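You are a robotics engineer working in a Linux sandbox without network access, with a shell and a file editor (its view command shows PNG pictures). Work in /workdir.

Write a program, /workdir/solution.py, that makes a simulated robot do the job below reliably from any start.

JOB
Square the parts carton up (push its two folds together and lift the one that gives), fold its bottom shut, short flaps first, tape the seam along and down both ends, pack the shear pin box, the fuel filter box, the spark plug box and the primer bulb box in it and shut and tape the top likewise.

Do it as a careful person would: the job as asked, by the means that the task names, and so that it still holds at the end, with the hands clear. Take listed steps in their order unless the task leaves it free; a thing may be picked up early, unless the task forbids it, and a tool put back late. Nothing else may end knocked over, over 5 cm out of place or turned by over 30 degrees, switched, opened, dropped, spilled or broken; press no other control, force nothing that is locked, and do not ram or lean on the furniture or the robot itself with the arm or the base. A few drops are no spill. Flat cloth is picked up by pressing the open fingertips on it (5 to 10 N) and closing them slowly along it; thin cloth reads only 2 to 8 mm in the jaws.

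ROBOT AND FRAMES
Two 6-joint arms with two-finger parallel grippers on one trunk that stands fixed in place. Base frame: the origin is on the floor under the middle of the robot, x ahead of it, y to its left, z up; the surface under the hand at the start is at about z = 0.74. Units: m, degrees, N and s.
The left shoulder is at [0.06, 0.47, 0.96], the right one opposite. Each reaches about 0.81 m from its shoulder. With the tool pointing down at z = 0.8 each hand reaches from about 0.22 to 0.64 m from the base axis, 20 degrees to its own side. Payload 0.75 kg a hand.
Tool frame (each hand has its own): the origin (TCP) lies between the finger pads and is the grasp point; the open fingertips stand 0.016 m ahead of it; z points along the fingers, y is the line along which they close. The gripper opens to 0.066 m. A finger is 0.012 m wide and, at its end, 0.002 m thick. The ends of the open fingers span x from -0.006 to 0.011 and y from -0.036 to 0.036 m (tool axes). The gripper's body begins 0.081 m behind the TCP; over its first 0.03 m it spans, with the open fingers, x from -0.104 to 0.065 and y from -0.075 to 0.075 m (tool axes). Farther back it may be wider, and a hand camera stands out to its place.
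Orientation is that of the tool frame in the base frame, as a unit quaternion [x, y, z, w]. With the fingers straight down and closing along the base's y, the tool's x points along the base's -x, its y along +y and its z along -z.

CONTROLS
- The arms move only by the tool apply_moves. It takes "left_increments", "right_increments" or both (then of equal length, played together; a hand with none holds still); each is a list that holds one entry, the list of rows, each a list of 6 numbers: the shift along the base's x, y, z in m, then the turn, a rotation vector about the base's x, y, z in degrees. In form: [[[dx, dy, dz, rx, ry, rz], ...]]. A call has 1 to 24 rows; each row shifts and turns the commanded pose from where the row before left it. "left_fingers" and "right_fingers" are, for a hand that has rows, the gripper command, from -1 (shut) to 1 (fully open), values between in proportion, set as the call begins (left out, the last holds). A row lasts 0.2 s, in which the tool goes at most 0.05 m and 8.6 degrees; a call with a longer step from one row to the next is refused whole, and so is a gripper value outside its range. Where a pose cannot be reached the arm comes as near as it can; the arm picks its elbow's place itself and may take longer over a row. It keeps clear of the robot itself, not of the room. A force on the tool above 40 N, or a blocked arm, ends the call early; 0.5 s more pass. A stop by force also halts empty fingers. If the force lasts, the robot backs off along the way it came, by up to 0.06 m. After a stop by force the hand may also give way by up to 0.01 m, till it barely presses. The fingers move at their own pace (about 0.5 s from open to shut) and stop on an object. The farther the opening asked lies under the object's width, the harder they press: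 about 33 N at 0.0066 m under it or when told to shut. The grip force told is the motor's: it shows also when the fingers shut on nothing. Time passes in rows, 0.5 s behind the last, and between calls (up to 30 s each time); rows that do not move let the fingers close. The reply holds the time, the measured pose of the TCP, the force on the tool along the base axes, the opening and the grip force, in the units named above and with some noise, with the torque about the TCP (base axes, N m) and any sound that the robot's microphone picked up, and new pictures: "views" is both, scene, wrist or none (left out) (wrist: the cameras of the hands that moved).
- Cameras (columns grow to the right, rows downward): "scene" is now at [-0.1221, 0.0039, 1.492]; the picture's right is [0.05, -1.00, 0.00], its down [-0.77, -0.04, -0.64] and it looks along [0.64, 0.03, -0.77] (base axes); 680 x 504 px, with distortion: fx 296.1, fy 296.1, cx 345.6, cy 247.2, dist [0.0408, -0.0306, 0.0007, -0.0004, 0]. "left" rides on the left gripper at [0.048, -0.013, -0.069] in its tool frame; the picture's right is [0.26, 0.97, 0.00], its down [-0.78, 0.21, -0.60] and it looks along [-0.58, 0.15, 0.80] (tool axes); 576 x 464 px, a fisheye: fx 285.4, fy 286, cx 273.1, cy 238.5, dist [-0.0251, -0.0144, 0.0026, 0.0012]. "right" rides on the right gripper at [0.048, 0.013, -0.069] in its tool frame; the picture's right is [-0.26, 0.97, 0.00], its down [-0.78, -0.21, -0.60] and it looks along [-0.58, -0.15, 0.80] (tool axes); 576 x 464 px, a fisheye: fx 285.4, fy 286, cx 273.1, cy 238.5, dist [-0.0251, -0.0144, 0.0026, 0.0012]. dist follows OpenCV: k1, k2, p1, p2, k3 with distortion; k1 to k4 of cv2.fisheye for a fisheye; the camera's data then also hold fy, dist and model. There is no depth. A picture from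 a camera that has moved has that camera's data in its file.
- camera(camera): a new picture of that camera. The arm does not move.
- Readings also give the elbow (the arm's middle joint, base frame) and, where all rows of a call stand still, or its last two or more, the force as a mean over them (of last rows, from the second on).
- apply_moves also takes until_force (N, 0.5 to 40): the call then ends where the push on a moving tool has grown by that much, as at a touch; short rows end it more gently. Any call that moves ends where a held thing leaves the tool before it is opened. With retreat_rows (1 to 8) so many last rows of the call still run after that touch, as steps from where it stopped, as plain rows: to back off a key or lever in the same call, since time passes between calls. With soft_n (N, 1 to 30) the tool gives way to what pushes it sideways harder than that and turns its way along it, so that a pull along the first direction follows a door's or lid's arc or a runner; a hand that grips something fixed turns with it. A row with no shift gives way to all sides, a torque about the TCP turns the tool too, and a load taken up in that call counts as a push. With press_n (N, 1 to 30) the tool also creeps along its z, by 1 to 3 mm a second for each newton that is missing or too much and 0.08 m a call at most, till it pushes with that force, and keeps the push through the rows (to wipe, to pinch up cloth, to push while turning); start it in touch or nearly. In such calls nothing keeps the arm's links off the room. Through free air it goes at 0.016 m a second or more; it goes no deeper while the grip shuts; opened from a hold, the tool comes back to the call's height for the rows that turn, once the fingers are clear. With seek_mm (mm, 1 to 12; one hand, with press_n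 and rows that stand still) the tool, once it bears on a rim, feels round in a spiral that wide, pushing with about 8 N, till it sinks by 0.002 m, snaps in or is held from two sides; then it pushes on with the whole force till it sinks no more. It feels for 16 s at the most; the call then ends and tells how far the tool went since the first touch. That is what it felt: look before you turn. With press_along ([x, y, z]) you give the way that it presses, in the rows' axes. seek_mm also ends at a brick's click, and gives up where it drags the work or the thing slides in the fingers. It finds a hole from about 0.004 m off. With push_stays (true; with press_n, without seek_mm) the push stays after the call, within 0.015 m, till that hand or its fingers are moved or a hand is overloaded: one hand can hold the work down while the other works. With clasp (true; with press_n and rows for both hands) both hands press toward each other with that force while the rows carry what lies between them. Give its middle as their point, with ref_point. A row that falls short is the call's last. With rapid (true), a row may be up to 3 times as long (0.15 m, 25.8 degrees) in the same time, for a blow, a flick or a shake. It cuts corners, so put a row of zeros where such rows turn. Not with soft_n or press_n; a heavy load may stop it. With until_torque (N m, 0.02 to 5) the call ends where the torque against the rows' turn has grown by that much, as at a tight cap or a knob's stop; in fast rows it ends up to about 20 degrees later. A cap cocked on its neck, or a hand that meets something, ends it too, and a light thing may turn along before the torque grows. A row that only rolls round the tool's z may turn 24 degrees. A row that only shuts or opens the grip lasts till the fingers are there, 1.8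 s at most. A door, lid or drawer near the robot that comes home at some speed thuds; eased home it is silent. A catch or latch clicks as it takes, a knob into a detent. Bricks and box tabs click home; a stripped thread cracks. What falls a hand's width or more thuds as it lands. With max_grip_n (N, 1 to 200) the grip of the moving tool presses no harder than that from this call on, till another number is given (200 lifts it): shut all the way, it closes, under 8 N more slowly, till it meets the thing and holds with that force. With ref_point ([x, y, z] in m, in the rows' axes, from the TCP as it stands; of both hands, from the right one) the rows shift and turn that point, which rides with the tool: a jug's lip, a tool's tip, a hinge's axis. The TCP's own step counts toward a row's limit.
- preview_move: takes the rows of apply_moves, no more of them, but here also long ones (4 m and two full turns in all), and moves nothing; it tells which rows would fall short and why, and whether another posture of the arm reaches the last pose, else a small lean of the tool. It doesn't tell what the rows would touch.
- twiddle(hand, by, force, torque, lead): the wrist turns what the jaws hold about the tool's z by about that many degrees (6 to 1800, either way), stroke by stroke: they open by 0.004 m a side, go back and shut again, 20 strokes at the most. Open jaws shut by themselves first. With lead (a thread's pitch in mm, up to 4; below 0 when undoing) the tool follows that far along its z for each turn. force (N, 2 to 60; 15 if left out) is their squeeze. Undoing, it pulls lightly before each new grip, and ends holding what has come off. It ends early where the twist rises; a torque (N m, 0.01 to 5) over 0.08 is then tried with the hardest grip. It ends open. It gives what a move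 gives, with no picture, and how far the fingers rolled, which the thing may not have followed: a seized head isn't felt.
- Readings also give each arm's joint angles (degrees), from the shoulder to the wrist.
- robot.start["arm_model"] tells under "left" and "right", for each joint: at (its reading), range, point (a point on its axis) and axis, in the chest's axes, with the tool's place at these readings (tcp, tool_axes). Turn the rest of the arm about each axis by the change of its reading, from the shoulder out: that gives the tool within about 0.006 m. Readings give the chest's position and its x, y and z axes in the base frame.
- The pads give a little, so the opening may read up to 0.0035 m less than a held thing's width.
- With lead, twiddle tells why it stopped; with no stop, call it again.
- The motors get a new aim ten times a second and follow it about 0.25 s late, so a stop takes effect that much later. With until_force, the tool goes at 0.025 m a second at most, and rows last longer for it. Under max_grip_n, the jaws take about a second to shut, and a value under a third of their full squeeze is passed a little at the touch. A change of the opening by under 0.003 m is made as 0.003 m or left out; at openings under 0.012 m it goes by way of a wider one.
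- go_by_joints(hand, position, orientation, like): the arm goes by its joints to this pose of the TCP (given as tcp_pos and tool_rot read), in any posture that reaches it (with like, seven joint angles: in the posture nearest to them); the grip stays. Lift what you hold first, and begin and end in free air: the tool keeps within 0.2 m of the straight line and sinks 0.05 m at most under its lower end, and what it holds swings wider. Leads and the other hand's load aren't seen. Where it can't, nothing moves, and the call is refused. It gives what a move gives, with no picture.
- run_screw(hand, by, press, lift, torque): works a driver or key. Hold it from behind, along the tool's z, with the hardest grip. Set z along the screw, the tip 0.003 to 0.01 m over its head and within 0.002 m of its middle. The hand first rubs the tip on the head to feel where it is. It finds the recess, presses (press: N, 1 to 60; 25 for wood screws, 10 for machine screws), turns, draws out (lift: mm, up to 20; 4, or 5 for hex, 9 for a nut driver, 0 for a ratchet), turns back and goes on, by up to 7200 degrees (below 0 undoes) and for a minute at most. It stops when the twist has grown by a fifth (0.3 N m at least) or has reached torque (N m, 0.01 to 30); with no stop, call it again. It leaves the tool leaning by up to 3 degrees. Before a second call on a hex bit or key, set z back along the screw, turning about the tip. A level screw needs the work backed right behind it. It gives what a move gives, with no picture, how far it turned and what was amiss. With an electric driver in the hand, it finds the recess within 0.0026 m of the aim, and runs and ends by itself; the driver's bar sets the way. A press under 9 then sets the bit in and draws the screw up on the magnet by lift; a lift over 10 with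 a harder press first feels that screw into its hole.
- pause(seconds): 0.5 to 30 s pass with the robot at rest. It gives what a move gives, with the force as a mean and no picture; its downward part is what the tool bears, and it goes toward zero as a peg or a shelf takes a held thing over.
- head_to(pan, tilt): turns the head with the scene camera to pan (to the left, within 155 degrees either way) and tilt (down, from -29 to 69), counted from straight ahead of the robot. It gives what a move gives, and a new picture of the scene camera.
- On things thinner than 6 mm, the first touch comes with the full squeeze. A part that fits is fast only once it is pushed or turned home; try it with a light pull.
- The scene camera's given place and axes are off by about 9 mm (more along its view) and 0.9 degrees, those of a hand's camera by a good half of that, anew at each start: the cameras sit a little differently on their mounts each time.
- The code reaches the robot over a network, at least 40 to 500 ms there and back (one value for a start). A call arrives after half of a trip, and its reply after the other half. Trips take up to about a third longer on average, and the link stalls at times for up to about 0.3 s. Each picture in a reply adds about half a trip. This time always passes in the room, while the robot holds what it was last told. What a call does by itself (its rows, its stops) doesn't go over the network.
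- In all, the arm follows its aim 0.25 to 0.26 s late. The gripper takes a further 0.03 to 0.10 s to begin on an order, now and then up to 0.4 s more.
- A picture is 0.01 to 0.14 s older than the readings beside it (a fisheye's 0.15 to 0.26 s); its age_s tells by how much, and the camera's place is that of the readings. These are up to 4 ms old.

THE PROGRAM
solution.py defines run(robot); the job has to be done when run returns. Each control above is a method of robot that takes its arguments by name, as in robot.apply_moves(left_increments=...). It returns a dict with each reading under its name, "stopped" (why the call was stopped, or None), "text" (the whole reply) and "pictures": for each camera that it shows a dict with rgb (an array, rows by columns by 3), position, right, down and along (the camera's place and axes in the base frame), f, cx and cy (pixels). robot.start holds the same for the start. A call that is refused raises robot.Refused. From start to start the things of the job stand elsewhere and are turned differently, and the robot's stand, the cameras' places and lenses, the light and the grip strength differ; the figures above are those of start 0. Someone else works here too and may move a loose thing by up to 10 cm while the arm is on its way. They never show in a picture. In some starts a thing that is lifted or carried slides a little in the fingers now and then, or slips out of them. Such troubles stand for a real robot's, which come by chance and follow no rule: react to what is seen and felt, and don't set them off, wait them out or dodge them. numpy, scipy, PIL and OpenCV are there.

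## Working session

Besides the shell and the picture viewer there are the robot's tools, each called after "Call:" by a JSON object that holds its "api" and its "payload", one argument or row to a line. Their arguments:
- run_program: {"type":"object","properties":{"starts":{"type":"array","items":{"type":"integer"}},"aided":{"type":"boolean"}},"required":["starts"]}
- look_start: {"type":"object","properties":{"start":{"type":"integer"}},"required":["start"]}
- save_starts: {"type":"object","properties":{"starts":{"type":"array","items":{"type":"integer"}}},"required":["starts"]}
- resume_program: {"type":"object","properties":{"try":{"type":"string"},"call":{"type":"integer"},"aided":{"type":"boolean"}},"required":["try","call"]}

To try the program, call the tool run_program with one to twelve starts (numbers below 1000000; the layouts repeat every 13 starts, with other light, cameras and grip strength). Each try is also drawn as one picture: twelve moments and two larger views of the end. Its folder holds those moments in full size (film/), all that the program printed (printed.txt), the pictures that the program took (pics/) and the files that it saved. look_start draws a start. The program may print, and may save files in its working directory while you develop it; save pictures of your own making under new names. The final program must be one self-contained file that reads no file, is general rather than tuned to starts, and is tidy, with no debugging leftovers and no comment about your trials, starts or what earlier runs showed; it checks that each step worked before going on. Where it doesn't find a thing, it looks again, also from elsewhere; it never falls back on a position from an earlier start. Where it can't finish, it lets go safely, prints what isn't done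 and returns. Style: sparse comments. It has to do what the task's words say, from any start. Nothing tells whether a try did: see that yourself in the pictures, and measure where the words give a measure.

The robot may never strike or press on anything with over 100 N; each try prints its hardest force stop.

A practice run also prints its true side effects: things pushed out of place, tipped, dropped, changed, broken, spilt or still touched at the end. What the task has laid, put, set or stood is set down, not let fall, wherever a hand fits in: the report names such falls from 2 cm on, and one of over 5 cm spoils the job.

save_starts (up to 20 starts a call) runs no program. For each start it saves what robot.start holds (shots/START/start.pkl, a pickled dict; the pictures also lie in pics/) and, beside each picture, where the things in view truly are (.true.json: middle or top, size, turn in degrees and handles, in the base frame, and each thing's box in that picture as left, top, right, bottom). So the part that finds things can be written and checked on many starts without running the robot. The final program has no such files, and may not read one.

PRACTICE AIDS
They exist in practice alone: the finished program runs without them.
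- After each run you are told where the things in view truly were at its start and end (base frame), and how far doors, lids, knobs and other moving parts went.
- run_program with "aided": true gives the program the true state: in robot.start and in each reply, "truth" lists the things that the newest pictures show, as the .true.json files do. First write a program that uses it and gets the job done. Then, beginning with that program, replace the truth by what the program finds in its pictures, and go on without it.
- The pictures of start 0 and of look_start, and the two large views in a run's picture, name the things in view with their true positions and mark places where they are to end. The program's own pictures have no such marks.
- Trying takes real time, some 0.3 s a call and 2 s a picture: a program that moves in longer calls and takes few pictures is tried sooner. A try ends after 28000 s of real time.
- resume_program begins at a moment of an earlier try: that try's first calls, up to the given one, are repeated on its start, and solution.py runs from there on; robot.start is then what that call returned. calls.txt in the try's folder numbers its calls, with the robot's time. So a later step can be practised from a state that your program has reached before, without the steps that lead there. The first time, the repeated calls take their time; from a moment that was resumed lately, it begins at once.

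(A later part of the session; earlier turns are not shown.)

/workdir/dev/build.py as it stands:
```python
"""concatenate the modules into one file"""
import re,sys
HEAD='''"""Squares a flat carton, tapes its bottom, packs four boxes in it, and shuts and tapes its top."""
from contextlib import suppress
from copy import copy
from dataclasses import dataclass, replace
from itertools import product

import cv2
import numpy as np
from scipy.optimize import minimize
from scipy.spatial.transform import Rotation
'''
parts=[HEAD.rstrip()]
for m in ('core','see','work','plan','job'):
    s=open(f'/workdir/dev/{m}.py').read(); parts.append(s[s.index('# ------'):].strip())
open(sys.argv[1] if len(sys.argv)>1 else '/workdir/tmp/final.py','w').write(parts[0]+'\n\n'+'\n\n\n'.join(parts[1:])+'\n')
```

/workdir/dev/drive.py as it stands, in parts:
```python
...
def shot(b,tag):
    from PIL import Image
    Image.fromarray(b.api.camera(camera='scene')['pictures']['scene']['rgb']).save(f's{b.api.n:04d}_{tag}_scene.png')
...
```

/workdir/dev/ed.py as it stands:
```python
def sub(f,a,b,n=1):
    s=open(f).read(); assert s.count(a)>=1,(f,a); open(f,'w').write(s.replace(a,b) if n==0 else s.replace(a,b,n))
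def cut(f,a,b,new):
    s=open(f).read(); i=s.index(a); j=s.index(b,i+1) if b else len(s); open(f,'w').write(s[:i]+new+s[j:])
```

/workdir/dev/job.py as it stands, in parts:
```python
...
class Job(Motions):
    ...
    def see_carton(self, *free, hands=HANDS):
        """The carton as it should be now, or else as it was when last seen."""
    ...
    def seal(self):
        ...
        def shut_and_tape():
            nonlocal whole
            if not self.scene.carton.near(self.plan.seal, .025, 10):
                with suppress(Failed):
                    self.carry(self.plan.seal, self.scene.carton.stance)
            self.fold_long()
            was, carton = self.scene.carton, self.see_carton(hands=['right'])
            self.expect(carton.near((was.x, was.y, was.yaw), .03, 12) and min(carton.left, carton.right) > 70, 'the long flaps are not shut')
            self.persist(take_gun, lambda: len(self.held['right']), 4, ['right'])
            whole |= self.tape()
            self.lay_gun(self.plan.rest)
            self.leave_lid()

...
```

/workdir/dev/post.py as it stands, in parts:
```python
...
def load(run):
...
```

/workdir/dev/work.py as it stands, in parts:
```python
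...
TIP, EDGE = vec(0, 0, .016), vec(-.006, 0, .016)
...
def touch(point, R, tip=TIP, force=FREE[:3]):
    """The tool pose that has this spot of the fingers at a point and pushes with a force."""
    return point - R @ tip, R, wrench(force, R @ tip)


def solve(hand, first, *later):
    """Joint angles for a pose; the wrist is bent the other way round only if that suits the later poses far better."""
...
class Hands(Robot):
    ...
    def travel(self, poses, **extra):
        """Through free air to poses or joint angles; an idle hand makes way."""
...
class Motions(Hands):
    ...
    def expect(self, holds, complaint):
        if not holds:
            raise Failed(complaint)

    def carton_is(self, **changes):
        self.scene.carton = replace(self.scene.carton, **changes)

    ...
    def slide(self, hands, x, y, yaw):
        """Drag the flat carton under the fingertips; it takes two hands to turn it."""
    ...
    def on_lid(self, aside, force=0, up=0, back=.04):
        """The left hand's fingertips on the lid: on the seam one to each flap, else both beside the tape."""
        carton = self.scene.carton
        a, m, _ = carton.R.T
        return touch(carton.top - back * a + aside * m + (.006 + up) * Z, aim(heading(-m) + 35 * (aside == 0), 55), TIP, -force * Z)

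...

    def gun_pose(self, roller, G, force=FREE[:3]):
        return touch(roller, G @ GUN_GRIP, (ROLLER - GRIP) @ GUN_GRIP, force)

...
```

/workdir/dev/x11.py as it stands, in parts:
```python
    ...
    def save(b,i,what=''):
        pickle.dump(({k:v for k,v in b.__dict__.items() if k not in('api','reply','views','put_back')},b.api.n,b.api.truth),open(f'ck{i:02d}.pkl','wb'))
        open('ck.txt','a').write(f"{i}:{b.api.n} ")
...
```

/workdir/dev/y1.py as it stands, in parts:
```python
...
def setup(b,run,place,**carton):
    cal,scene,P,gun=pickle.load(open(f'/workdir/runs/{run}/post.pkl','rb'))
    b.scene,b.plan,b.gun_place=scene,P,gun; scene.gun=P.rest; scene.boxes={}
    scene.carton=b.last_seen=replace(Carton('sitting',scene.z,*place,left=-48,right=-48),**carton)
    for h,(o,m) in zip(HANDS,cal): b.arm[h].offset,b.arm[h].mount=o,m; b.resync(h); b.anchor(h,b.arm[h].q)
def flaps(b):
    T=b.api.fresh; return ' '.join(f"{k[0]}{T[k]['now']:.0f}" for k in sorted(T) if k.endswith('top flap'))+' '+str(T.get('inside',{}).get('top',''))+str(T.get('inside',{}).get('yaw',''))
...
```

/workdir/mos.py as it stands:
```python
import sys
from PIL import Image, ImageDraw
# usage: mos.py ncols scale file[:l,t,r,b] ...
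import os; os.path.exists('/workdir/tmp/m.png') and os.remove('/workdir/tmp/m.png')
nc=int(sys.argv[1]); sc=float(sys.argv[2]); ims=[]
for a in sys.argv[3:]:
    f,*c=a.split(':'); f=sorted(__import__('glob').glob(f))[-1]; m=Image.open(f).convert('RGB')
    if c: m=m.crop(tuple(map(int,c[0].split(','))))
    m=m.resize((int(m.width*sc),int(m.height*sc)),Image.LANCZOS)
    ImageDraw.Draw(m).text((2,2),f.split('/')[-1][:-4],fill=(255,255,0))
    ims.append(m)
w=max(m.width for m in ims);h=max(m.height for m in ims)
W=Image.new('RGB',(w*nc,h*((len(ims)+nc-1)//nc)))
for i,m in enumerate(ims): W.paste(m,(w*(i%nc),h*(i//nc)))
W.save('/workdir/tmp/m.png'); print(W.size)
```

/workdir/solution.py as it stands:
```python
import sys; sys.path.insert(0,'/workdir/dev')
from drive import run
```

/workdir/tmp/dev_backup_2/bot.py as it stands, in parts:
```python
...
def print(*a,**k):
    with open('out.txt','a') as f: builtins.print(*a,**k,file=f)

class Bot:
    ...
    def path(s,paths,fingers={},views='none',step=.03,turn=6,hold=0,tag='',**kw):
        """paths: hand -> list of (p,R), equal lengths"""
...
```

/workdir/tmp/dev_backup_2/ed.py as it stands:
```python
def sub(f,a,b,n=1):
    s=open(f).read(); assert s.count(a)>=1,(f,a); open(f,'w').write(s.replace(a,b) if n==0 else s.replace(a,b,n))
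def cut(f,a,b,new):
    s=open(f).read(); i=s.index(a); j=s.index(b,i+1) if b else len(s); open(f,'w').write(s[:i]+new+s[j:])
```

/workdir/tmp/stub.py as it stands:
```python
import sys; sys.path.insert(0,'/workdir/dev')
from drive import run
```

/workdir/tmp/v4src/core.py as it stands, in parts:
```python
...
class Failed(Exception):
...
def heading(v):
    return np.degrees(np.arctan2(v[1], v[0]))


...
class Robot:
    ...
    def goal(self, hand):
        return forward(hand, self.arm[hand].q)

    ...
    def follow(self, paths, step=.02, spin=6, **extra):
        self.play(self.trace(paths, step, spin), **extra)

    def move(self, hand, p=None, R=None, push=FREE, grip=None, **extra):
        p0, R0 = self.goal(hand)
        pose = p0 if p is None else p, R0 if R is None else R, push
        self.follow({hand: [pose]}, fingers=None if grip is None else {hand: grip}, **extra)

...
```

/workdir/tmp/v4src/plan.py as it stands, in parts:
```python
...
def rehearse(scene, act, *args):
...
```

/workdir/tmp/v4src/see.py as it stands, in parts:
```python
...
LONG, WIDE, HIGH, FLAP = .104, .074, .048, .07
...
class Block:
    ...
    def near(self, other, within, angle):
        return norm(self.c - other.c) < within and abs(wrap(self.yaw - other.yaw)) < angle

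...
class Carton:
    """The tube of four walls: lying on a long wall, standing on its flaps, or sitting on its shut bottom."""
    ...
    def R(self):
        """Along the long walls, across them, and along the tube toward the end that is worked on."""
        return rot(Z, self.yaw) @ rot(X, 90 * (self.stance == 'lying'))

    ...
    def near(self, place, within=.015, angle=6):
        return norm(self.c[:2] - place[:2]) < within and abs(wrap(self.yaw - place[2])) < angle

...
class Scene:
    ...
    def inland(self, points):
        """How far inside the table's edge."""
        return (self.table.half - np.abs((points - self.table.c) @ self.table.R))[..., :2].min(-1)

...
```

```bash
cd /workdir; python3 - <<'E'
import sys; sys.path.insert(0,'dev')
from ed import *
sub('dev/work.py','''    def gun_pose(self, roller,''','''    def push_back(self, to):
        """While the left hand keeps the carton down, the right pushes it sideways to where it was."""
        carton, h = self.scene.carton, 'right'
        m = carton.R[:, 1]

        def pose(gap, up=0, lean=0):
            return touch(carton.c + (.01 + up) * Z - (WIDE + gap) * m, rot(np.cross(Z, m), lean) @ aim(heading(m), 80), EDGE)

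        way_in = [pose(.085, .12, 35), pose(.08, .01, 30), pose(.012)]
        self.travel({h: solve(h, *way_in)}, fingers={h: 1}, hold=0)
        self.move('left', push=self.arm['left'].push / 2)
        self.follow({h: way_in + [pose((carton.c - to.c) @ m - .012)] + way_in[::-1]}, step=.01, hold=0)
        self.scene.carton = to
        self.move('left', *self.on_lid(0, 12))

    def gun_pose(self, roller,''')
sub('dev/job.py','''            self.expect(carton.near((was.x''','''            if self.scene.inland(carton.c) < min(self.scene.inland(was.c) - .012, .05):
                self.push_back(was)
                carton = self.see_carton('right', hands=['right'])
            self.expect(carton.near((was.x''')
E
cat >> dev/y1.py <<'E'
def c1033(b):
    setup(b,'110_start1033',(.411,.003,-20.5),short=89); VERB[0]=1
    fl=b.fold_long; n=[0]
    def fold():
        n[0]+=1
        if n[0]>1: return fl()
        was=b.scene.carton; m=was.R[:,1]; fl(); shut=b.scene.carton
        b.move('left',push=b.arm['left'].push/3)
        b.scene.carton=replace(shut,x=shut.x-.0*m[0]); log('inland',b.scene.inland(was.c)); shot(b,'folded')
        b.move('left',*b.on_lid(0,16)); b.move('left',*b.on_lid(0,16)[:0],p=b.goal('left')[0]-.035*m,push=b.arm['left'].push,step=.005); shot(b,'dragged')
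        log('dragged',flaps(b)); b.move('left',*b.on_lid(0,6),step=.005); b.move('left',*b.on_lid(0,12)); shot(b,'back'); log('back',flaps(b))
    b.fold_long=fold
    pb=b.push_back
    def push(to): log('push back',b.scene.inland(b.scene.carton.c)); pb(to); shot(b,'pushed'); log('pushed',flaps(b))
    b.push_back=push
    def stop(*a): raise KeyError('reached the gun')
    b.bring_gun=stop
    b.seal()
E
python3 - <<'E'
import sys; sys.path.insert(0,'/workdir/dev')
import pickle
from job import *
cal,scene,P,gun=pickle.load(open('/workdir/runs/110_start1033/post.pkl','rb'))
scene.boxes={}; scene.gun=P.rest
scene.carton=Carton('sitting',scene.z,.411,.003,-20.5,short=89,left=90,right=90)
to=scene.carton; m=to.R[:,1]
def act(t):
    t.travel({'left':t.on_lid(0,12)}); t.carton_is(x=to.x-.025*m[0],y=to.y-.025*m[1]); t.push_back(to)
t=rehearse(scene,act); print(t.strain, scene.inland(to.c), scene.table.R[:,:2].T@to.R)
E
```

```text
{'leaflet': 0, 'things': 0, 'platform': 0, 'table': 0, 'limits': 0, 'stretch': 0, 'wrist': 0, 'edge': np.float64(1.9782822691232136)} 0.04838451942319277 [[ 0.4160986  0.9093195  0.       ]
 [-0.9093195  0.4160986  0.       ]]
```

```bash
cd /workdir; python3 - <<'E'
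import sys; sys.path.insert(0,'dev')
from ed import *
s=open('dev/y1.py').read()
i=s.index("        was=b.scene.carton; m=was.R[:,1]; fl()"); j=s.index("    b.fold_long=fold")
s=s[:i]+'''        was=b.scene.carton; m=was.R[:,1]; b.carton_is(x=was.x-.022*m[0],y=was.y-.022*m[1]); fl(); shot(b,'folded'); log('folded',flaps(b))
        b.move('left',*b.on_lid(0,5)); b.carton_is(x=was.x,y=was.y); b.move('left',*b.on_lid(0,5),step=.005); b.move('left',*b.on_lid(0,12)); shot(b,'back'); log('back',flaps(b))
'''+s[j:]
open('dev/y1.py','w').write(s)
E
echo '{"pre":"import y1; y1.c1033(b)","stop":0}' > dev/cfg.json; cmp solution.py tmp/stub.py && echo stub
```

```text
stub
```

Call:
{"api": "resume_program", "payload": {
  "try": "110_start1033",
  "call": 612,
  "aided": true
}}

```text
start 1033: the program ran to its end; ended at 1262 s after 36 calls; force stops 0; side effects: parcel front top is still touched; picture: runs/116_start1033/film.png
truly, at the start (base frame, m): parts carton middle [0.427, 0.18, 0.742], turned -54.0 degrees; parts carton inside top [0.393, 0.155, 0.813], turned -54.0 degrees; fuel filter box middle [0.319, 0.352, 0.758], turned 62.0 degrees; spark plug box middle [0.252, 0.276, 0.753], turned -26.0 degrees; parts carton left wall middle [0.409, 0.204, 0.748], turned to 2.0 degrees (shut 90.0, open 0.0); parts carton left top flap middle [0.474, 0.251, 0.748], turned to 0.0 degrees (shut 90.0, open 0.0); parts carton left bottom flap middle [0.344, 0.158, 0.748], turned to 0.0 degrees (shut 90.0, open 0.0); parts carton front top flap middle [0.495, 0.229, 0.742], turned to 0.0 degrees (shut 90.0, open 0.0); parts carton front bottom flap middle [0.359, 0.131, 0.742], turned to 0.0 degrees (shut 90.0, open 0.0); leaflet middle [0.611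, 0.35, 0.873], turned -58.0 degrees; parts carton back wall middle [0.508, 0.066, 0.751], turned to 178.0 degrees (shut 90.0, open 0.0); parts carton back top flap middle [0.577, 0.115, 0.751], turned to 0.0 degrees (shut 90.0, open 0.0); parts carton back bottom flap middle [0.44, 0.017, 0.751], turned to 0.0 degrees (shut 90.0, open 0.0)
truly, at the end (base frame, m): parts carton middle [0.42, 0.08, 0.79], turned -19.0 degrees; fuel filter box middle [0.409, -0.021, 0.764], turned -110.0 degrees; spark plug box middle [0.4, -0.014, 0.794], turned -108.0 degrees; parts carton left top flap middle [0.337, 0.034, 0.83], turned to 96.7 degrees (shut 90.0, open 0.0); parts carton front top flap middle [0.409, 0.046, 0.838], turned to 90.6 degrees (shut 90.0, open 0.0); parts carton back top flap middle [0.387, -0.031, 0.86], turned to 52.3 degrees (shut 90.0, open 0.0); parts carton left wall middle [0.303, 0.044, 0.79], turned to 88.1 degrees (shut 90.0, open 0.0); parts carton back wall middle [0.378, -0.057, 0.79], turned to 91.9 degrees (shut 90.0, open 0.0); parts carton right top flap middle [0.462, -0.011, 0.832], turned to 94.0 degrees (shut 90.0, open 0.0); parts carton front bottom flap middle [0.409, 0.046, 0.742], turned to 90.1 degrees (shut 90.0, open 0.0); parts carton right bottom flap middle [0.462, -0.011, 0.745], turned to 89.8 degrees (shut 90.0, open 0.0); parts carton right wall middle [0.496, -0.021, 0.79], turned to 88.1 degrees (shut 90.0, open 0.0); leaflet middle [0.611, 0.35, 0.873], turned -58.0 degrees
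truly, parts that move: parts carton left wall turns from 90 (shut) to 0 (open) degrees: 2 at the start, 2 to 88.1 on the way, 88.1 at the end; parts carton left top flap turns from 90 (shut) to 0 (open) degrees: 0 at the start, 0 to 96.8 on the way, 96.7 at the end; parts carton left bottom flap turns from 90 (shut) to 0 (open) degrees: 0 at the start, 0 to 0 on the way, 0 at the end; parts carton front top flap turns from 90 (shut) to 0 (open) degrees: 0 at the start, -50.8 to 90.6 on the way, 90.6 at the end; parts carton front bottom flap turns from 90 (shut) to 0 (open) degrees: 0 at the start, 0 to 90.3 on the way, 90.1 at the end; parts carton back wall turns from 90 (shut) to 0 (open) degrees: 178 at the start, 91.9 to 178 on the way, 91.9 at the end; parts carton back top flap turns from 90 (shut) to 0 (open) degrees: 0 at the start, -47.7 to 90.5 on the way, 52.3 at the end; parts carton back bottom flap turns from 90 (shut) to 0 (open) degrees: 0 at the start, 0 to 0 on the way, 0 at the end
```

```bash
cd /workdir; cat runs/116_start1033/out.txt; ls runs/116_start1033/s0*; python3 mos.py 3 1.6 $(for f in runs/116_start1033/s0*.png; do echo $f:200,150,500,420; done)
```

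```text
folded b90 f91 l97 r94 
back b52 f91 l97 r94 
   [20] fit sit (395,-20,-18.6) a90 s89 l90 r90 d(-16,-23,1.9) q0.95 | a88 s97/94 l91/52
push back 0.02145888700037174
pushed b52 f91 l97 r94 
   [34] fit sit (406,11,-17.3) a90 s89 l90 r92 d(-5,8,3.2) q0.96 | a88 s97/94 l91/52
FAILED  | 'reached the gun' | stop:54 < take_gun:283 < persist:34 < shut_and_tape:298 < persist:34 < seal:304
[36] at l [362  36 856] e[-2  1  3] F[-1  1 15] w66 | r [ 341 -150 1011] e[ 0 -1  0] F[-3 -3 -3] w66
runs/116_start1033/s0013_folded_scene.png
runs/116_start1033/s0017_back_scene.png
runs/116_start1033/s0029_pushed_scene.png
runs/116_start1033/s0036_fail_scene.png
(1440, 864)
```

View /workdir/tmp/m.png

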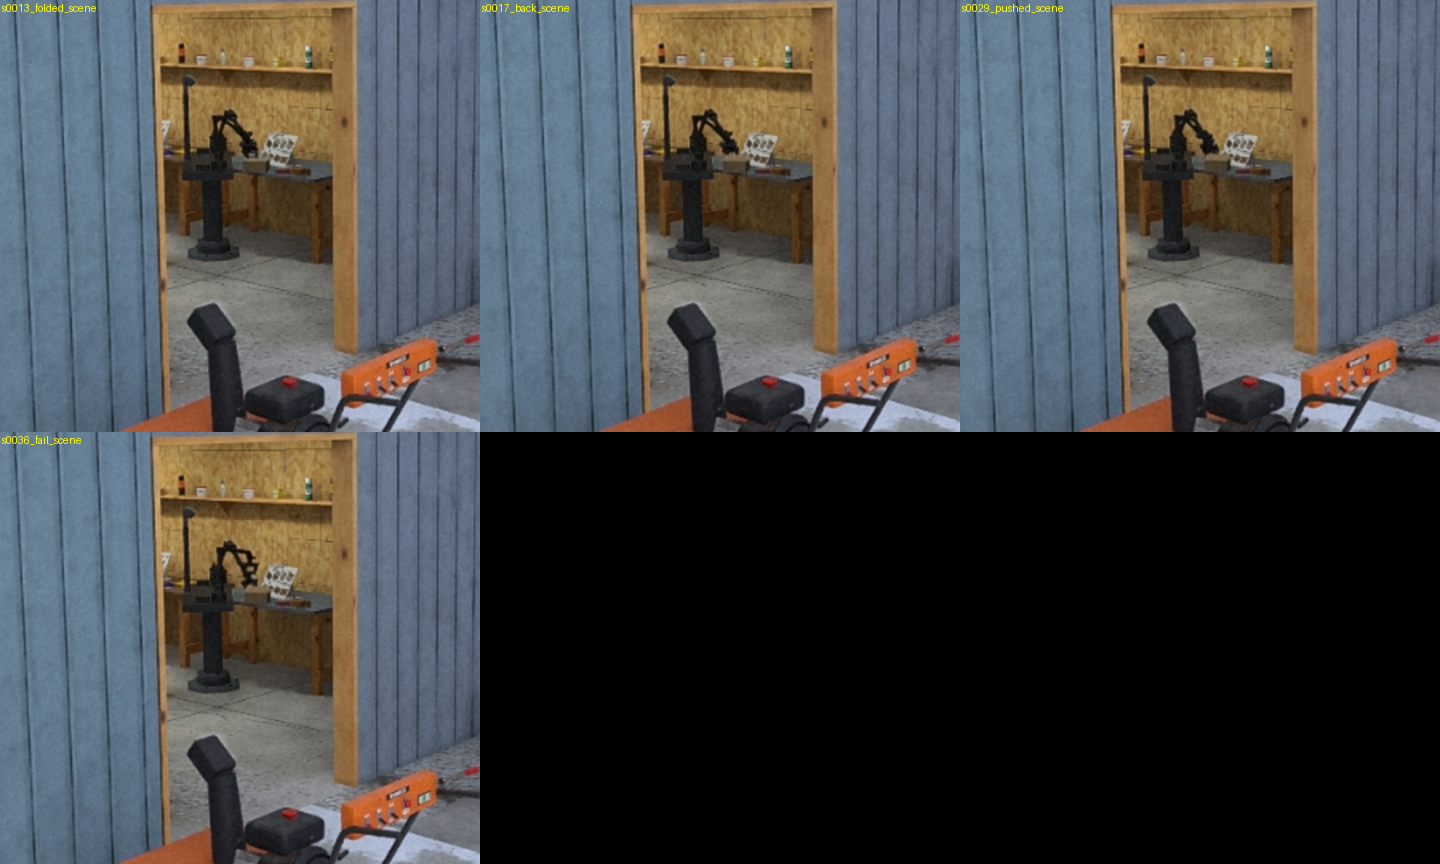

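```bash
cd /workdir; python3 - <<'E'
import sys,glob,pickle,os; sys.path.insert(0,'dev')
from job import *
for d in sorted(glob.glob('runs/09[1-7]_start*')+glob.glob('runs/088_start*')+glob.glob('runs/11[3-5]_start*')):
    o=[]
    for f in sorted(glob.glob(d+'/fit*.pkl')):
        try: views,guess,free,c,T=pickle.load(open(f,'rb'))
        except Exception as e: continue
        if len(views)==1 and guess.left==90 and guess.right==90:
            dd=(c.c-guess.c)@guess.R*1e3; o.append(f"{guess.stance[:3]}({dd[0]:.0f},{dd[1]:.0f},{c.yaw-guess.yaw:.0f})")
    print(os.path.basename(d),*o)
E
```

```text
088_start1 sta(-1,6,1) sta(-1,1,2) sit(-1,-6,2) sit(2,1,1) sit(2,3,2) sit(2,3,-0)
088_start2 sta(-1,1,-1) sit(-0,-3,2) sit(0,-1,1)
088_start3
088_start5 sta(-4,0,3) sta(-2,2,3) sta(-1,2,1) sta(-2,1,2)
091_start3
091_start5 sta(-2,4,-0) sit(-1,-12,2)
091_start6
091_start9 sta(-6,7,0) sit(-4,-11,-0)
092_start10 sta(-3,3,3) sit(-3,2,-0)
092_start3 sta(-5,12,1)
092_start6
092_start7 sta(-4,2,4) sta(-2,1,1) sit(-4,3,-0)
093_start6
094_start6
095_start7
096_start11 sta(-4,5,3) sit(-0,-6,-0)
096_start12 sta(-5,7,0) sit(-2,-2,2)
096_start16
096_start6 sta(-4,5,2) sta(-1,1,1) sta(-2,2,3) sit(-5,-7,2)
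097_start13 sta(-8,1,4) sit(-5,-7,-1)
097_start16 sta(-4,14,2) sit(-2,-2,1)
097_start17 sta(-8,3,3) sta(-5,3,2) sit(-5,-9,1)
097_start21 sta(-7,6,2) sit(-1,-6,2)
113_start1027 sit(-4,-1,0)
114_start1033 sit(-3,-7,2)
115_start1033 sit(-3,-6,2)
```

```bash
cd /workdir; python3 - <<'E'
import sys; sys.path.insert(0,'dev')
from ed import *
sub('dev/job.py','''                carton = self.see_carton('right', hands=['right'])
''','''                raise Failed('the carton has slid toward the edge of the table')
''')
sub('dev/job.py','(was.x, was.y, was.yaw), .03, 12)','(was.x, was.y, was.yaw), .02, 12)')
sub('dev/work.py','''        self.scene.carton = to
        self.move('left', *self.on_lid(0, 12))
''','''        self.scene.carton = to
''')
sub('dev/work.py','@ m - .012)] + way_in','@ m - .01)] + way_in')
E
python3 dev/build.py /workdir/solution.py; cp solution.py tmp/v5.py; mkdir -p tmp/v5src; cp dev/{core,see,work,plan,job}.py tmp/v5src; python3 -c "import ast;ast.parse(open('solution.py').read())"; python3 -m pyflakes solution.py 2>/dev/null | head; wc -l solution.py; head -30 solution.py
```

```text
2293 solution.py
"""Squares a flat carton, tapes its bottom, packs four boxes in it, and shuts and tapes its top."""
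from contextlib import suppress
from copy import copy
from dataclasses import dataclass, replace
from itertools import product

import cv2
import numpy as np
from scipy.optimize import minimize
from scipy.spatial.transform import Rotation

# ---------------------------------------------------------------- geometry

X, Y, Z = np.eye(3)
HANDS = ('left', 'right')
SIDE = {'left': 1, 'right': -1}


class Failed(Exception):
    pass


class Stopped(Failed):
    pass


def vec(*v):
    return np.array(v, float)
```

Call:
{"api": "run_program", "payload": {
  "starts": [1031,1032,1034,1035,1040,1043,1046]
}}

```text
start 1031: the program ran to its end; ended at 1442 s after 717 calls; force stops 0; side effects: none; picture: runs/117_start1031/film.png
truly, at the start (base frame, m): shear pin box middle [0.304, -0.326, 0.752], turned 38.0 degrees; parts carton inside top [0.382, -0.04, 0.813], turned -84.0 degrees; fuel filter box middle [0.335, 0.139, 0.758], turned -149.0 degrees; spark plug box middle [0.44, 0.191, 0.753], turned 56.0 degrees; primer bulb box middle [0.513, -0.316, 0.756], turned -176.0 degrees; parts carton back bottom flap middle [0.355, -0.183, 0.751], turned to 0.0 degrees (shut 90.0, open 0.0); parts carton left bottom flap middle [0.341, -0.014, 0.748], turned to 0.0 degrees (shut 90.0, open 0.0); parts carton left wall middle [0.42, -0.005, 0.748], turned to 2.0 degrees (shut 90.0, open 0.0); parts carton back wall middle [0.438, -0.174, 0.751], turned to 178.0 degrees (shut 90.0, open 0.0); parts carton front bottom flap middle [0.34, -0.044, 0.742], turned to 0.0 degrees (shut 90.0, open 0.0); parts carton left top flap middle [0.5, 0.003, 0.748], turned to 0.0 degrees (shut 90.0, open 0.0); parts carton back top flap middle [0.522, -0.165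, 0.751], turned to 0.0 degrees (shut 90.0, open 0.0); parts carton front top flap middle [0.507, -0.026, 0.742], turned to 0.0 degrees (shut 90.0, open 0.0)
truly, at the end (base frame, m): parts carton middle [0.407, 0.012, 0.79], turned -22.0 degrees; parts carton back top flap middle [0.364, -0.087, 0.838], turned to 90.7 degrees (shut 90.0, open 0.0); parts carton back wall middle [0.351, -0.121, 0.79], turned to 88.8 degrees (shut 90.0, open 0.0); parts carton left top flap middle [0.317, -0.031, 0.829], turned to 97.6 degrees (shut 90.0, open 0.0); parts carton front top flap middle [0.394, -0.021, 0.838], turned to 90.6 degrees (shut 90.0, open 0.0); red tape gun middle [0.535, -0.475, 0.769], turned 10.0 degrees; parts carton left wall middle [0.284, -0.017, 0.79], turned to 91.2 degrees (shut 90.0, open 0.0)
truly, parts that move: parts carton back bottom flap turns from 90 (shut) to 0 (open) degrees: 0 at the start, -15.3 to 90.6 on the way, 90 at the end; parts carton left bottom flap turns from 90 (shut) to 0 (open) degrees: 0 at the start, 0 to 159.9 on the way, 89.7 at the end; parts carton left wall turns from 90 (shut) to 0 (open) degrees: 2 at the start, 2 to 135 on the way, 91.2 at the end; parts carton back wall turns from 90 (shut) to 0 (open) degrees: 178 at the start, 45 to 178 on the way, 88.8 at the end; parts carton front bottom flap turns from 90 (shut) to 0 (open) degrees: 0 at the start, 0 to 90.6 on the way, 90 at the end; parts carton left top flap turns from 90 (shut) to 0 (open) degrees: 0 at the start, -1.4 to 162 on the way, 97.6 at the end; parts carton back top flap turns from 90 (shut) to 0 (open) degrees: 0 at the start, -97.1 to 90.8 on the way, 90.7 at the end; parts carton front top flap turns from 90 (shut) to 0 (open) degrees: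 0 at the start, -96.7 to 90.6 on the way, 90.6 at the end
not yet: stopped in row 3 (left hand): the held thing left the tool; the commanded pose is now the measured one
not yet: the primer bulb box has been moved
the carton is packed, shut and taped

start 1032: the program ran to its end; ended at 1475 s after 693 calls; force stops 0; side effects: none; picture: runs/117_start1032/film.png
truly, at the start (base frame, m): shear pin box middle [0.329, -0.326, 0.752], turned 30.0 degrees; parts carton inside top [0.286, -0.055, 0.813], turned -83.0 degrees; fuel filter box middle [0.552, 0.014, 0.758], turned 143.0 degrees; spark plug box middle [0.337, 0.166, 0.753], turned -57.0 degrees; primer bulb box middle [0.56, -0.271, 0.756], turned 113.0 degrees; parts carton back wall middle [0.345, -0.189, 0.751], turned to 178.0 degrees (shut 90.0, open 0.0); parts carton back top flap middle [0.428, -0.179, 0.751], turned to 0.0 degrees (shut 90.0, open 0.0); parts carton back bottom flap middle [0.262, -0.199, 0.751], turned to 0.0 degrees (shut 90.0, open 0.0); parts carton left top flap middle [0.404, -0.011, 0.748], turned to 0.0 degrees (shut 90.0, open 0.0); parts carton left wall middle [0.324, -0.02, 0.748], turned to 2.0 degrees (shut 90.0, open 0.0); parts carton front top flap middle [0.411, -0.04, 0.742], turned to 0.0 degrees (shut 90.0, open 0.0); parts carton left bottom flap middle [0.245, -0.03, 0.748], turned to 0.0 degrees (shut 90.0, open 0.0); parts carton front bottom flap middle [0.245, -0.06, 0.742], turned to 0.0 degrees (shut 90.0, open 0.0); red tape gun middle [0.456, -0.523, 0.769], turned 17.0 degrees
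truly, at the end (base frame, m): parts carton middle [0.404, -0.003, 0.79], turned -21.0 degrees; parts carton back top flap middle [0.364, -0.103, 0.838], turned to 90.8 degrees (shut 90.0, open 0.0); parts carton back wall middle [0.351, -0.136, 0.79], turned to 89.5 degrees (shut 90.0, open 0.0); parts carton right top flap middle [0.44, -0.093, 0.827], turned to 102.0 degrees (shut 90.0, open 0.0); parts carton left top flap middle [0.315, -0.046, 0.828], turned to 99.3 degrees (shut 90.0, open 0.0); parts carton front top flap middle [0.391, -0.036, 0.837], turned to 91.1 degrees (shut 90.0, open 0.0); red tape gun middle [0.457, -0.528, 0.769], turned 16.0 degrees; parts carton right wall middle [0.472, -0.107, 0.79], turned to 90.5 degrees (shut 90.0, open 0.0); parts carton left wall middle [0.283, -0.033, 0.79], turned to 90.5 degrees (shut 90.0, open 0.0)
truly, parts that move: parts carton back wall turns from 90 (shut) to 0 (open) degrees: 178 at the start, 45 to 178 on the way, 89.5 at the end; parts carton back top flap turns from 90 (shut) to 0 (open) degrees: 0 at the start, -94.9 to 90.9 on the way, 90.8 at the end; parts carton back bottom flap turns from 90 (shut) to 0 (open) degrees: 0 at the start, -8.9 to 90.8 on the way, 90 at the end; parts carton left top flap turns from 90 (shut) to 0 (open) degrees: 0 at the start, -1.4 to 163.5 on the way, 99.3 at the end; parts carton left wall turns from 90 (shut) to 0 (open) degrees: 2 at the start, 2 to 135 on the way, 90.5 at the end; parts carton front top flap turns from 90 (shut) to 0 (open) degrees: 0 at the start, -97.4 to 91.1 on the way, 91.1 at the end; parts carton left bottom flap turns from 90 (shut) to 0 (open) degrees: 0 at the start, 0 to 161 on the way, 89.7 at the end; parts carton front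 bottom flap turns from 90 (shut) to 0 (open) degrees: 0 at the start, 0 to 90.7 on the way, 90 at the end
not yet: the fuel filter box has been moved
not yet: it does not come out right
the carton is packed, shut and taped

start 1034: the program ran to its end; ended at 1342 s after 670 calls; force stops 0; side effects: none; picture: runs/117_start1034/film.png
truly, at the start (base frame, m): shear pin box middle [0.32, -0.238, 0.752], turned -73.0 degrees; parts carton inside top [0.382, 0.046, 0.813], turned -94.0 degrees; fuel filter box middle [0.513, 0.203, 0.758], turned -161.0 degrees; spark plug box middle [0.297, 0.22, 0.753], turned 156.0 degrees; primer bulb box middle [0.553, -0.209, 0.756], turned -28.0 degrees; parts carton back bottom flap middle [0.331, -0.091, 0.751], turned to 0.0 degrees (shut 90.0, open 0.0); parts carton back wall middle [0.415, -0.096, 0.751], turned to 178.0 degrees (shut 90.0, open 0.0); parts carton back top flap middle [0.498, -0.101, 0.751], turned to 0.0 degrees (shut 90.0, open 0.0); parts carton left bottom flap middle [0.346, 0.079, 0.748], turned to 0.0 degrees (shut 90.0, open 0.0); parts carton front bottom flap middle [0.34, 0.049, 0.742], turned to 0.0 degrees (shut 90.0, open 0.0); parts carton left wall middle [0.425, 0.074, 0.748], turned to 2.0 degrees (shut 90.0, open 0.0); parts carton left top flap middle [0.505, 0.069, 0.748], turned to 0.0 degrees (shut 90.0, open 0.0); parts carton front top flap middle [0.507, 0.039, 0.742], turned to 0.0 degrees (shut 90.0, open 0.0); red tape gun middle [0.486, -0.427, 0.769], turned 23.0 degrees
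truly, at the end (base frame, m): parts carton middle [0.411, 0.006, 0.79], turned -23.0 degrees; parts carton back top flap middle [0.366, -0.092, 0.838], turned to 90.6 degrees (shut 90.0, open 0.0); parts carton back wall middle [0.352, -0.125, 0.79], turned to 88.7 degrees (shut 90.0, open 0.0); red tape gun middle [0.489, -0.432, 0.769], turned 21.0 degrees; parts carton right top flap middle [0.443, -0.084, 0.831], turned to 94.4 degrees (shut 90.0, open 0.0); parts carton left top flap middle [0.32, -0.034, 0.83], turned to 96.0 degrees (shut 90.0, open 0.0); parts carton front top flap middle [0.397, -0.027, 0.838], turned to 90.5 degrees (shut 90.0, open 0.0); parts carton right wall middle [0.475, -0.099, 0.79], turned to 91.3 degrees (shut 90.0, open 0.0); parts carton left wall middle [0.287, -0.02, 0.79], turned to 91.3 degrees (shut 90.0, open 0.0)
truly, parts that move: parts carton back bottom flap turns from 90 (shut) to 0 (open) degrees: 0 at the start, -8.5 to 90.7 on the way, 90 at the end; parts carton back wall turns from 90 (shut) to 0 (open) degrees: 178 at the start, 45 to 178 on the way, 88.7 at the end; parts carton back top flap turns from 90 (shut) to 0 (open) degrees: 0 at the start, -97.7 to 90.7 on the way, 90.6 at the end; parts carton left bottom flap turns from 90 (shut) to 0 (open) degrees: 0 at the start, 0 to 159.9 on the way, 89.7 at the end; parts carton front bottom flap turns from 90 (shut) to 0 (open) degrees: 0 at the start, 0 to 90.6 on the way, 90 at the end; parts carton left wall turns from 90 (shut) to 0 (open) degrees: 2 at the start, 2 to 135 on the way, 91.3 at the end; parts carton left top flap turns from 90 (shut) to 0 (open) degrees: 0 at the start, -1.4 to 161.5 on the way, 96 at the end; parts carton front top flap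 turns from 90 (shut) to 0 (open) degrees: 0 at the start, -97.1 to 90.6 on the way, 90.5 at the end
the carton is packed, shut and taped

start 1035: the program ran to its end; ended at 1768 s after 772 calls; force stops 0; side effects: none; picture: runs/117_start1035/film.png
truly, at the start (base frame, m): shear pin box middle [0.278, -0.225, 0.752], turned 59.0 degrees; parts carton inside top [0.377, 0.071, 0.813], turned -98.0 degrees; fuel filter box middle [0.526, 0.239, 0.758], turned 111.0 degrees; spark plug box middle [0.383, 0.275, 0.753], turned 143.0 degrees; primer bulb box middle [0.419, -0.246, 0.756], turned 133.0 degrees; parts carton back bottom flap middle [0.315, -0.061, 0.751], turned to 0.0 degrees (shut 90.0, open 0.0); parts carton back wall middle [0.398, -0.073, 0.751], turned to 178.0 degrees (shut 90.0, open 0.0); parts carton left bottom flap middle [0.343, 0.107, 0.748], turned to 0.0 degrees (shut 90.0, open 0.0); parts carton left wall middle [0.423, 0.095, 0.748], turned to 2.0 degrees (shut 90.0, open 0.0); parts carton front bottom flap middle [0.335, 0.077, 0.742], turned to 0.0 degrees (shut 90.0, open 0.0); parts carton back top flap middle [0.481, -0.086, 0.751], turned to 0.0 degrees (shut 90.0, open 0.0); parts carton left top flap middle [0.502, 0.083, 0.748], turned to 0.0 degrees (shut 90.0, open 0.0); parts carton front top flap middle [0.501, 0.053, 0.742], turned to 0.0 degrees (shut 90.0, open 0.0)
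truly, at the end (base frame, m): parts carton middle [0.398, 0.002, 0.79], turned -21.0 degrees; parts carton back top flap middle [0.356, -0.097, 0.838], turned to 90.7 degrees (shut 90.0, open 0.0); parts carton back wall middle [0.344, -0.131, 0.79], turned to 88.3 degrees (shut 90.0, open 0.0); parts carton left top flap middle [0.308, -0.042, 0.828], turned to 99.1 degrees (shut 90.0, open 0.0); parts carton front top flap middle [0.386, -0.031, 0.838], turned to 90.6 degrees (shut 90.0, open 0.0); red tape gun middle [0.542, -0.416, 0.769], turned 0.0 degrees; parts carton left wall middle [0.276, -0.028, 0.79], turned to 91.7 degrees (shut 90.0, open 0.0)
truly, parts that move: parts carton back bottom flap turns from 90 (shut) to 0 (open) degrees: 0 at the start, -9.9 to 90.6 on the way, 90 at the end; parts carton back wall turns from 90 (shut) to 0 (open) degrees: 178 at the start, 45 to 178 on the way, 88.3 at the end; parts carton left bottom flap turns from 90 (shut) to 0 (open) degrees: 0 at the start, 0 to 162.9 on the way, 89.7 at the end; parts carton left wall turns from 90 (shut) to 0 (open) degrees: 2 at the start, 2 to 135 on the way, 91.7 at the end; parts carton front bottom flap turns from 90 (shut) to 0 (open) degrees: 0 at the start, 0 to 90.6 on the way, 90 at the end; parts carton back top flap turns from 90 (shut) to 0 (open) degrees: 0 at the start, -95.6 to 90.9 on the way, 90.7 at the end; parts carton left top flap turns from 90 (shut) to 0 (open) degrees: 0 at the start, -1.4 to 163.1 on the way, 99.1 at the end; parts carton front top flap turns from 90 (shut) to 0 (open) degrees: 0 at the start, -96.3 to 90.6 on the way, 90.6 at the end
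not yet: the shear pin box has been moved
not yet: it does not come out right
the carton is packed, shut and taped

start 1040: the program ran to its end; ended at 1380 s after 722 calls; force stops 0; side effects: none; picture: runs/117_start1040/film.png
truly, at the start (base frame, m): shear pin box middle [0.334, -0.263, 0.752], turned -90.0 degrees; parts carton inside top [0.304, 0.028, 0.813], turned -89.0 degrees; fuel filter box middle [0.548, 0.179, 0.758], turned 134.0 degrees; spark plug box middle [0.325, 0.206, 0.753], turned 172.0 degrees; primer bulb box middle [0.612, -0.16, 0.756], turned -104.0 degrees; parts carton back wall middle [0.348, -0.111, 0.751], turned to 178.0 degrees (shut 90.0, open 0.0); parts carton back bottom flap middle [0.264, -0.112, 0.751], turned to 0.0 degrees (shut 90.0, open 0.0); parts carton left wall middle [0.346, 0.059, 0.748], turned to 2.0 degrees (shut 90.0, open 0.0); parts carton left bottom flap middle [0.266, 0.058, 0.748], turned to 0.0 degrees (shut 90.0, open 0.0); parts carton back top flap middle [0.431, -0.11, 0.751], turned to 0.0 degrees (shut 90.0, open 0.0); parts carton left top flap middle [0.426, 0.06, 0.748], turned to 0.0 degrees (shut 90.0, open 0.0); parts carton front bottom flap middle [0.262, 0.028, 0.742], turned to 0.0 degrees (shut 90.0, open 0.0); parts carton front top flap middle [0.43, 0.03, 0.742], turned to 0.0 degrees (shut 90.0, open 0.0); red tape gun middle [0.445, -0.406, 0.769], turned 10.0 degrees
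truly, at the end (base frame, m): parts carton middle [0.398, 0.003, 0.79], turned -21.0 degrees; parts carton back top flap middle [0.355, -0.096, 0.838], turned to 90.4 degrees (shut 90.0, open 0.0); parts carton back wall middle [0.342, -0.129, 0.79], turned to 88.1 degrees (shut 90.0, open 0.0); red tape gun middle [0.449, -0.408, 0.769], turned 10.0 degrees; parts carton left top flap middle [0.307, -0.04, 0.83], turned to 96.0 degrees (shut 90.0, open 0.0); parts carton front top flap middle [0.385, -0.03, 0.838], turned to 90.6 degrees (shut 90.0, open 0.0); parts carton left wall middle [0.275, -0.026, 0.79], turned to 91.9 degrees (shut 90.0, open 0.0)
truly, parts that move: parts carton back wall turns from 90 (shut) to 0 (open) degrees: 178 at the start, 45 to 178 on the way, 88.1 at the end; parts carton back bottom flap turns from 90 (shut) to 0 (open) degrees: 0 at the start, -15.4 to 90.5 on the way, 90 at the end; parts carton left wall turns from 90 (shut) to 0 (open) degrees: 2 at the start, 2 to 135 on the way, 91.9 at the end; parts carton left bottom flap turns from 90 (shut) to 0 (open) degrees: 0 at the start, 0 to 162.2 on the way, 89.7 at the end; parts carton back top flap turns from 90 (shut) to 0 (open) degrees: 0 at the start, -96.1 to 90.6 on the way, 90.4 at the end; parts carton left top flap turns from 90 (shut) to 0 (open) degrees: 0 at the start, -1.4 to 165.4 on the way, 96 at the end; parts carton front bottom flap turns from 90 (shut) to 0 (open) degrees: 0 at the start, 0 to 90.6 on the way, 90 at the end; parts carton front top flap turns from 90 (shut) to 0 (open) degrees: 0 at the start, -95.8 to 90.6 on the way, 90.6 at the end
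not yet: stopped in row 3 (left hand): the held thing left the tool; the commanded pose is now the measured one
not yet: stopped in row 3 (left hand): the held thing left the tool; the commanded pose is now the measured one
the carton is packed, shut and taped

start 1043: the program ran to its end; ended at 1768 s after 800 calls; force stops 0; side effects: none; picture: runs/117_start1043/film.png
truly, at the start (base frame, m): parts carton middle [0.45, 0.11, 0.742], turned 75.0 degrees; shear pin box middle [0.591, -0.161, 0.752], turned -71.0 degrees; parts carton inside top [0.491, 0.099, 0.813], turned 75.0 degrees; fuel filter box middle [0.273, 0.28, 0.758], turned -36.0 degrees; spark plug box middle [0.247, 0.132, 0.753], turned -24.0 degrees; primer bulb box middle [0.655, 0.09, 0.756], turned 6.0 degrees; parts carton back top flap middle [0.405, 0.267, 0.751], turned to 0.0 degrees (shut 90.0, open 0.0); parts carton front top flap middle [0.369, 0.132, 0.742], turned to 0.0 degrees (shut 90.0, open 0.0); parts carton back wall middle [0.486, 0.245, 0.751], turned to 178.0 degrees (shut 90.0, open 0.0); parts carton left top flap middle [0.365, 0.101, 0.748], turned to 0.0 degrees (shut 90.0, open 0.0); parts carton left wall middle [0.442, 0.081, 0.748], turned to 2.0 degrees (shut 90.0, open 0.0); parts carton back bottom flap middle [0.567, 0.224, 0.751], turned to 0.0 degrees (shut 90.0, open 0.0); parts carton left bottom flap middle [0.519, 0.06, 0.748], turned to 0.0 degrees (shut 90.0, open 0.0); parts carton front bottom flap middle [0.531, 0.088, 0.742], turned to 0.0 degrees (shut 90.0, open 0.0)
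truly, at the end (base frame, m): parts carton middle [0.435, 0.04, 0.79], turned -21.0 degrees; parts carton back top flap middle [0.394, -0.06, 0.838], turned to 90.6 degrees (shut 90.0, open 0.0); parts carton back wall middle [0.381, -0.094, 0.79], turned to 88.7 degrees (shut 90.0, open 0.0); parts carton right top flap middle [0.47, -0.05, 0.829], turned to 98.3 degrees (shut 90.0, open 0.0); parts carton left top flap middle [0.345, -0.004, 0.829], turned to 97.5 degrees (shut 90.0, open 0.0); parts carton front top flap middle [0.422, 0.006, 0.838], turned to 90.7 degrees (shut 90.0, open 0.0); parts carton left wall middle [0.313, 0.009, 0.79], turned to 91.3 degrees (shut 90.0, open 0.0)
truly, parts that move: parts carton back top flap turns from 90 (shut) to 0 (open) degrees: 0 at the start, -96.3 to 90.7 on the way, 90.6 at the end; parts carton front top flap turns from 90 (shut) to 0 (open) degrees: 0 at the start, -97.4 to 90.7 on the way, 90.7 at the end; parts carton back wall turns from 90 (shut) to 0 (open) degrees: 178 at the start, 45 to 178 on the way, 88.7 at the end; parts carton left top flap turns from 90 (shut) to 0 (open) degrees: 0 at the start, -1.6 to 161.8 on the way, 97.5 at the end; parts carton left wall turns from 90 (shut) to 0 (open) degrees: 2 at the start, 2 to 135 on the way, 91.3 at the end; parts carton back bottom flap turns from 90 (shut) to 0 (open) degrees: 0 at the start, -12.5 to 90.6 on the way, 90 at the end; parts carton left bottom flap turns from 90 (shut) to 0 (open) degrees: 0 at the start, -0.1 to 160 on the way, 89.9 at the end; parts carton front bottom flap turns from 90 (shut) to 0 (open) degrees: 0 at the start, -0.1 to 90.6 on the way, 90 at the end
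not yet: it does not come out right
not yet: it does not come out right
not yet: it does not come out right
not yet: it does not come out right
not yet: it does not come out right
the carton is packed, shut and taped

start 1046: the program ran to its end; ended at 1546 s after 835 calls; force stops 0; side effects: none; picture: runs/117_start1046/film.png
truly, at the start (base frame, m): parts carton middle [0.427, 0.18, 0.742], turned -54.0 degrees; shear pin box middle [0.59, -0.153, 0.752], turned 38.0 degrees; parts carton inside top [0.393, 0.155, 0.813], turned -54.0 degrees; fuel filter box middle [0.319, 0.352, 0.758], turned 62.0 degrees; spark plug box middle [0.252, 0.276, 0.753], turned -26.0 degrees; primer bulb box middle [0.637, -0.066, 0.756], turned 137.0 degrees; parts carton back bottom flap middle [0.44, 0.017, 0.751], turned to 0.0 degrees (shut 90.0, open 0.0); parts carton front bottom flap middle [0.359, 0.131, 0.742], turned to 0.0 degrees (shut 90.0, open 0.0); parts carton left bottom flap middle [0.344, 0.158, 0.748], turned to 0.0 degrees (shut 90.0, open 0.0); parts carton back wall middle [0.508, 0.066, 0.751], turned to 178.0 degrees (shut 90.0, open 0.0); parts carton left wall middle [0.409, 0.204, 0.748], turned to 2.0 degrees (shut 90.0, open 0.0); leaflet middle [0.611, 0.35, 0.873], turned -58.0 degrees; parts carton back top flap middle [0.577, 0.115, 0.751], turned to 0.0 degrees (shut 90.0, open 0.0); parts carton left top flap middle [0.474, 0.251, 0.748], turned to 0.0 degrees (shut 90.0, open 0.0); parts carton front top flap middle [0.495, 0.229, 0.742], turned to 0.0 degrees (shut 90.0, open 0.0)
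truly, at the end (base frame, m): parts carton middle [0.422, 0.07, 0.79], turned -19.0 degrees; leaflet middle [0.611, 0.35, 0.873], turned -58.0 degrees; parts carton back top flap middle [0.393, -0.034, 0.838], turned to 90.3 degrees (shut 90.0, open 0.0); parts carton front top flap middle [0.41, 0.036, 0.838], turned to 90.5 degrees (shut 90.0, open 0.0); parts carton left top flap middle [0.339, 0.024, 0.83], turned to 96.1 degrees (shut 90.0, open 0.0); parts carton back wall middle [0.381, -0.068, 0.79], turned to 92.8 degrees (shut 90.0, open 0.0); parts carton left wall middle [0.305, 0.035, 0.79], turned to 87.2 degrees (shut 90.0, open 0.0)
truly, parts that move: parts carton back bottom flap turns from 90 (shut) to 0 (open) degrees: 0 at the start, -11.3 to 90.5 on the way, 90 at the end; parts carton front bottom flap turns from 90 (shut) to 0 (open) degrees: 0 at the start, -0.2 to 90.5 on the way, 90 at the end; parts carton left bottom flap turns from 90 (shut) to 0 (open) degrees: 0 at the start, 0 to 162.4 on the way, 89.7 at the end; parts carton back wall turns from 90 (shut) to 0 (open) degrees: 178 at the start, 45 to 178 on the way, 92.8 at the end; parts carton left wall turns from 90 (shut) to 0 (open) degrees: 2 at the start, 2 to 135 on the way, 87.2 at the end; parts carton back top flap turns from 90 (shut) to 0 (open) degrees: 0 at the start, -95.3 to 90.5 on the way, 90.3 at the end; parts carton left top flap turns from 90 (shut) to 0 (open) degrees: 0 at the start, -1.4 to 160.3 on the way, 96.1 at the end; parts carton front top flap turns from 90 (shut) to 0 (open) degrees: 0 at the start, -98.5 to 90.5 on the way, 90.5 at the end
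not yet: it does not come out right
not yet: it does not come out right
not yet: it does not come out right
not yet: it does not come out right
not yet: it does not come out right
the carton is packed, shut and taped
```

```bash
cd /workdir; cat ends.py; cmp solution.py tmp/v5.py && echo v5; ls runs/117_start1043 | head -20; ls runs/117_start1043/pics | wc -l
```

```text
"""the pictures that the program took of the carton after each tape pass, straightened"""
import sys,glob,os
from PIL import Image,ImageDraw
rows=[]
for d in sorted(sum((glob.glob(f'/workdir/runs/{a}*') for a in sys.argv[1:]),[])):
    P=sorted((int(os.path.basename(f).split('_')[0]),f) for f in glob.glob(d+'/pics/*.png'))
    row=[]
    for i in range(1,len(P)-3):
        if P[i][0]-P[i-1][0]>=34 and P[i+1][0]-P[i][0]==1 and P[i][0]>300:
            for n,f in P[i+2:i+4]:
                m=Image.open(f).convert('RGB').crop((130,70,430,330)).rotate(180); ImageDraw.Draw(m).text((2,2),f"{d.split('start')[-1]} {n}",fill=(255,255,0)); row.append(m)
    rows.append(row)
W=Image.new('RGB',(300*max(map(len,rows)),260*len(rows)))
for j,r in enumerate(rows):
    for i,m in enumerate(r): W.paste(m,(300*i,260*j))
W.save('/workdir/tmp/m.png'); print(W.size)
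v5
calls.txt
film
film.png
pics
printed.txt
solution.py
246
```

```bash
cd /workdir; python3 ends.py 117_start; python3 -c "
from PIL import Image
m=Image.open('tmp/m.png'); s=min(1,1800/max(m.size)); m.resize((int(m.width*s),int(m.height*s)),Image.LANCZOS).save('tmp/m.png')"
```

```text
(1800, 1820)
```

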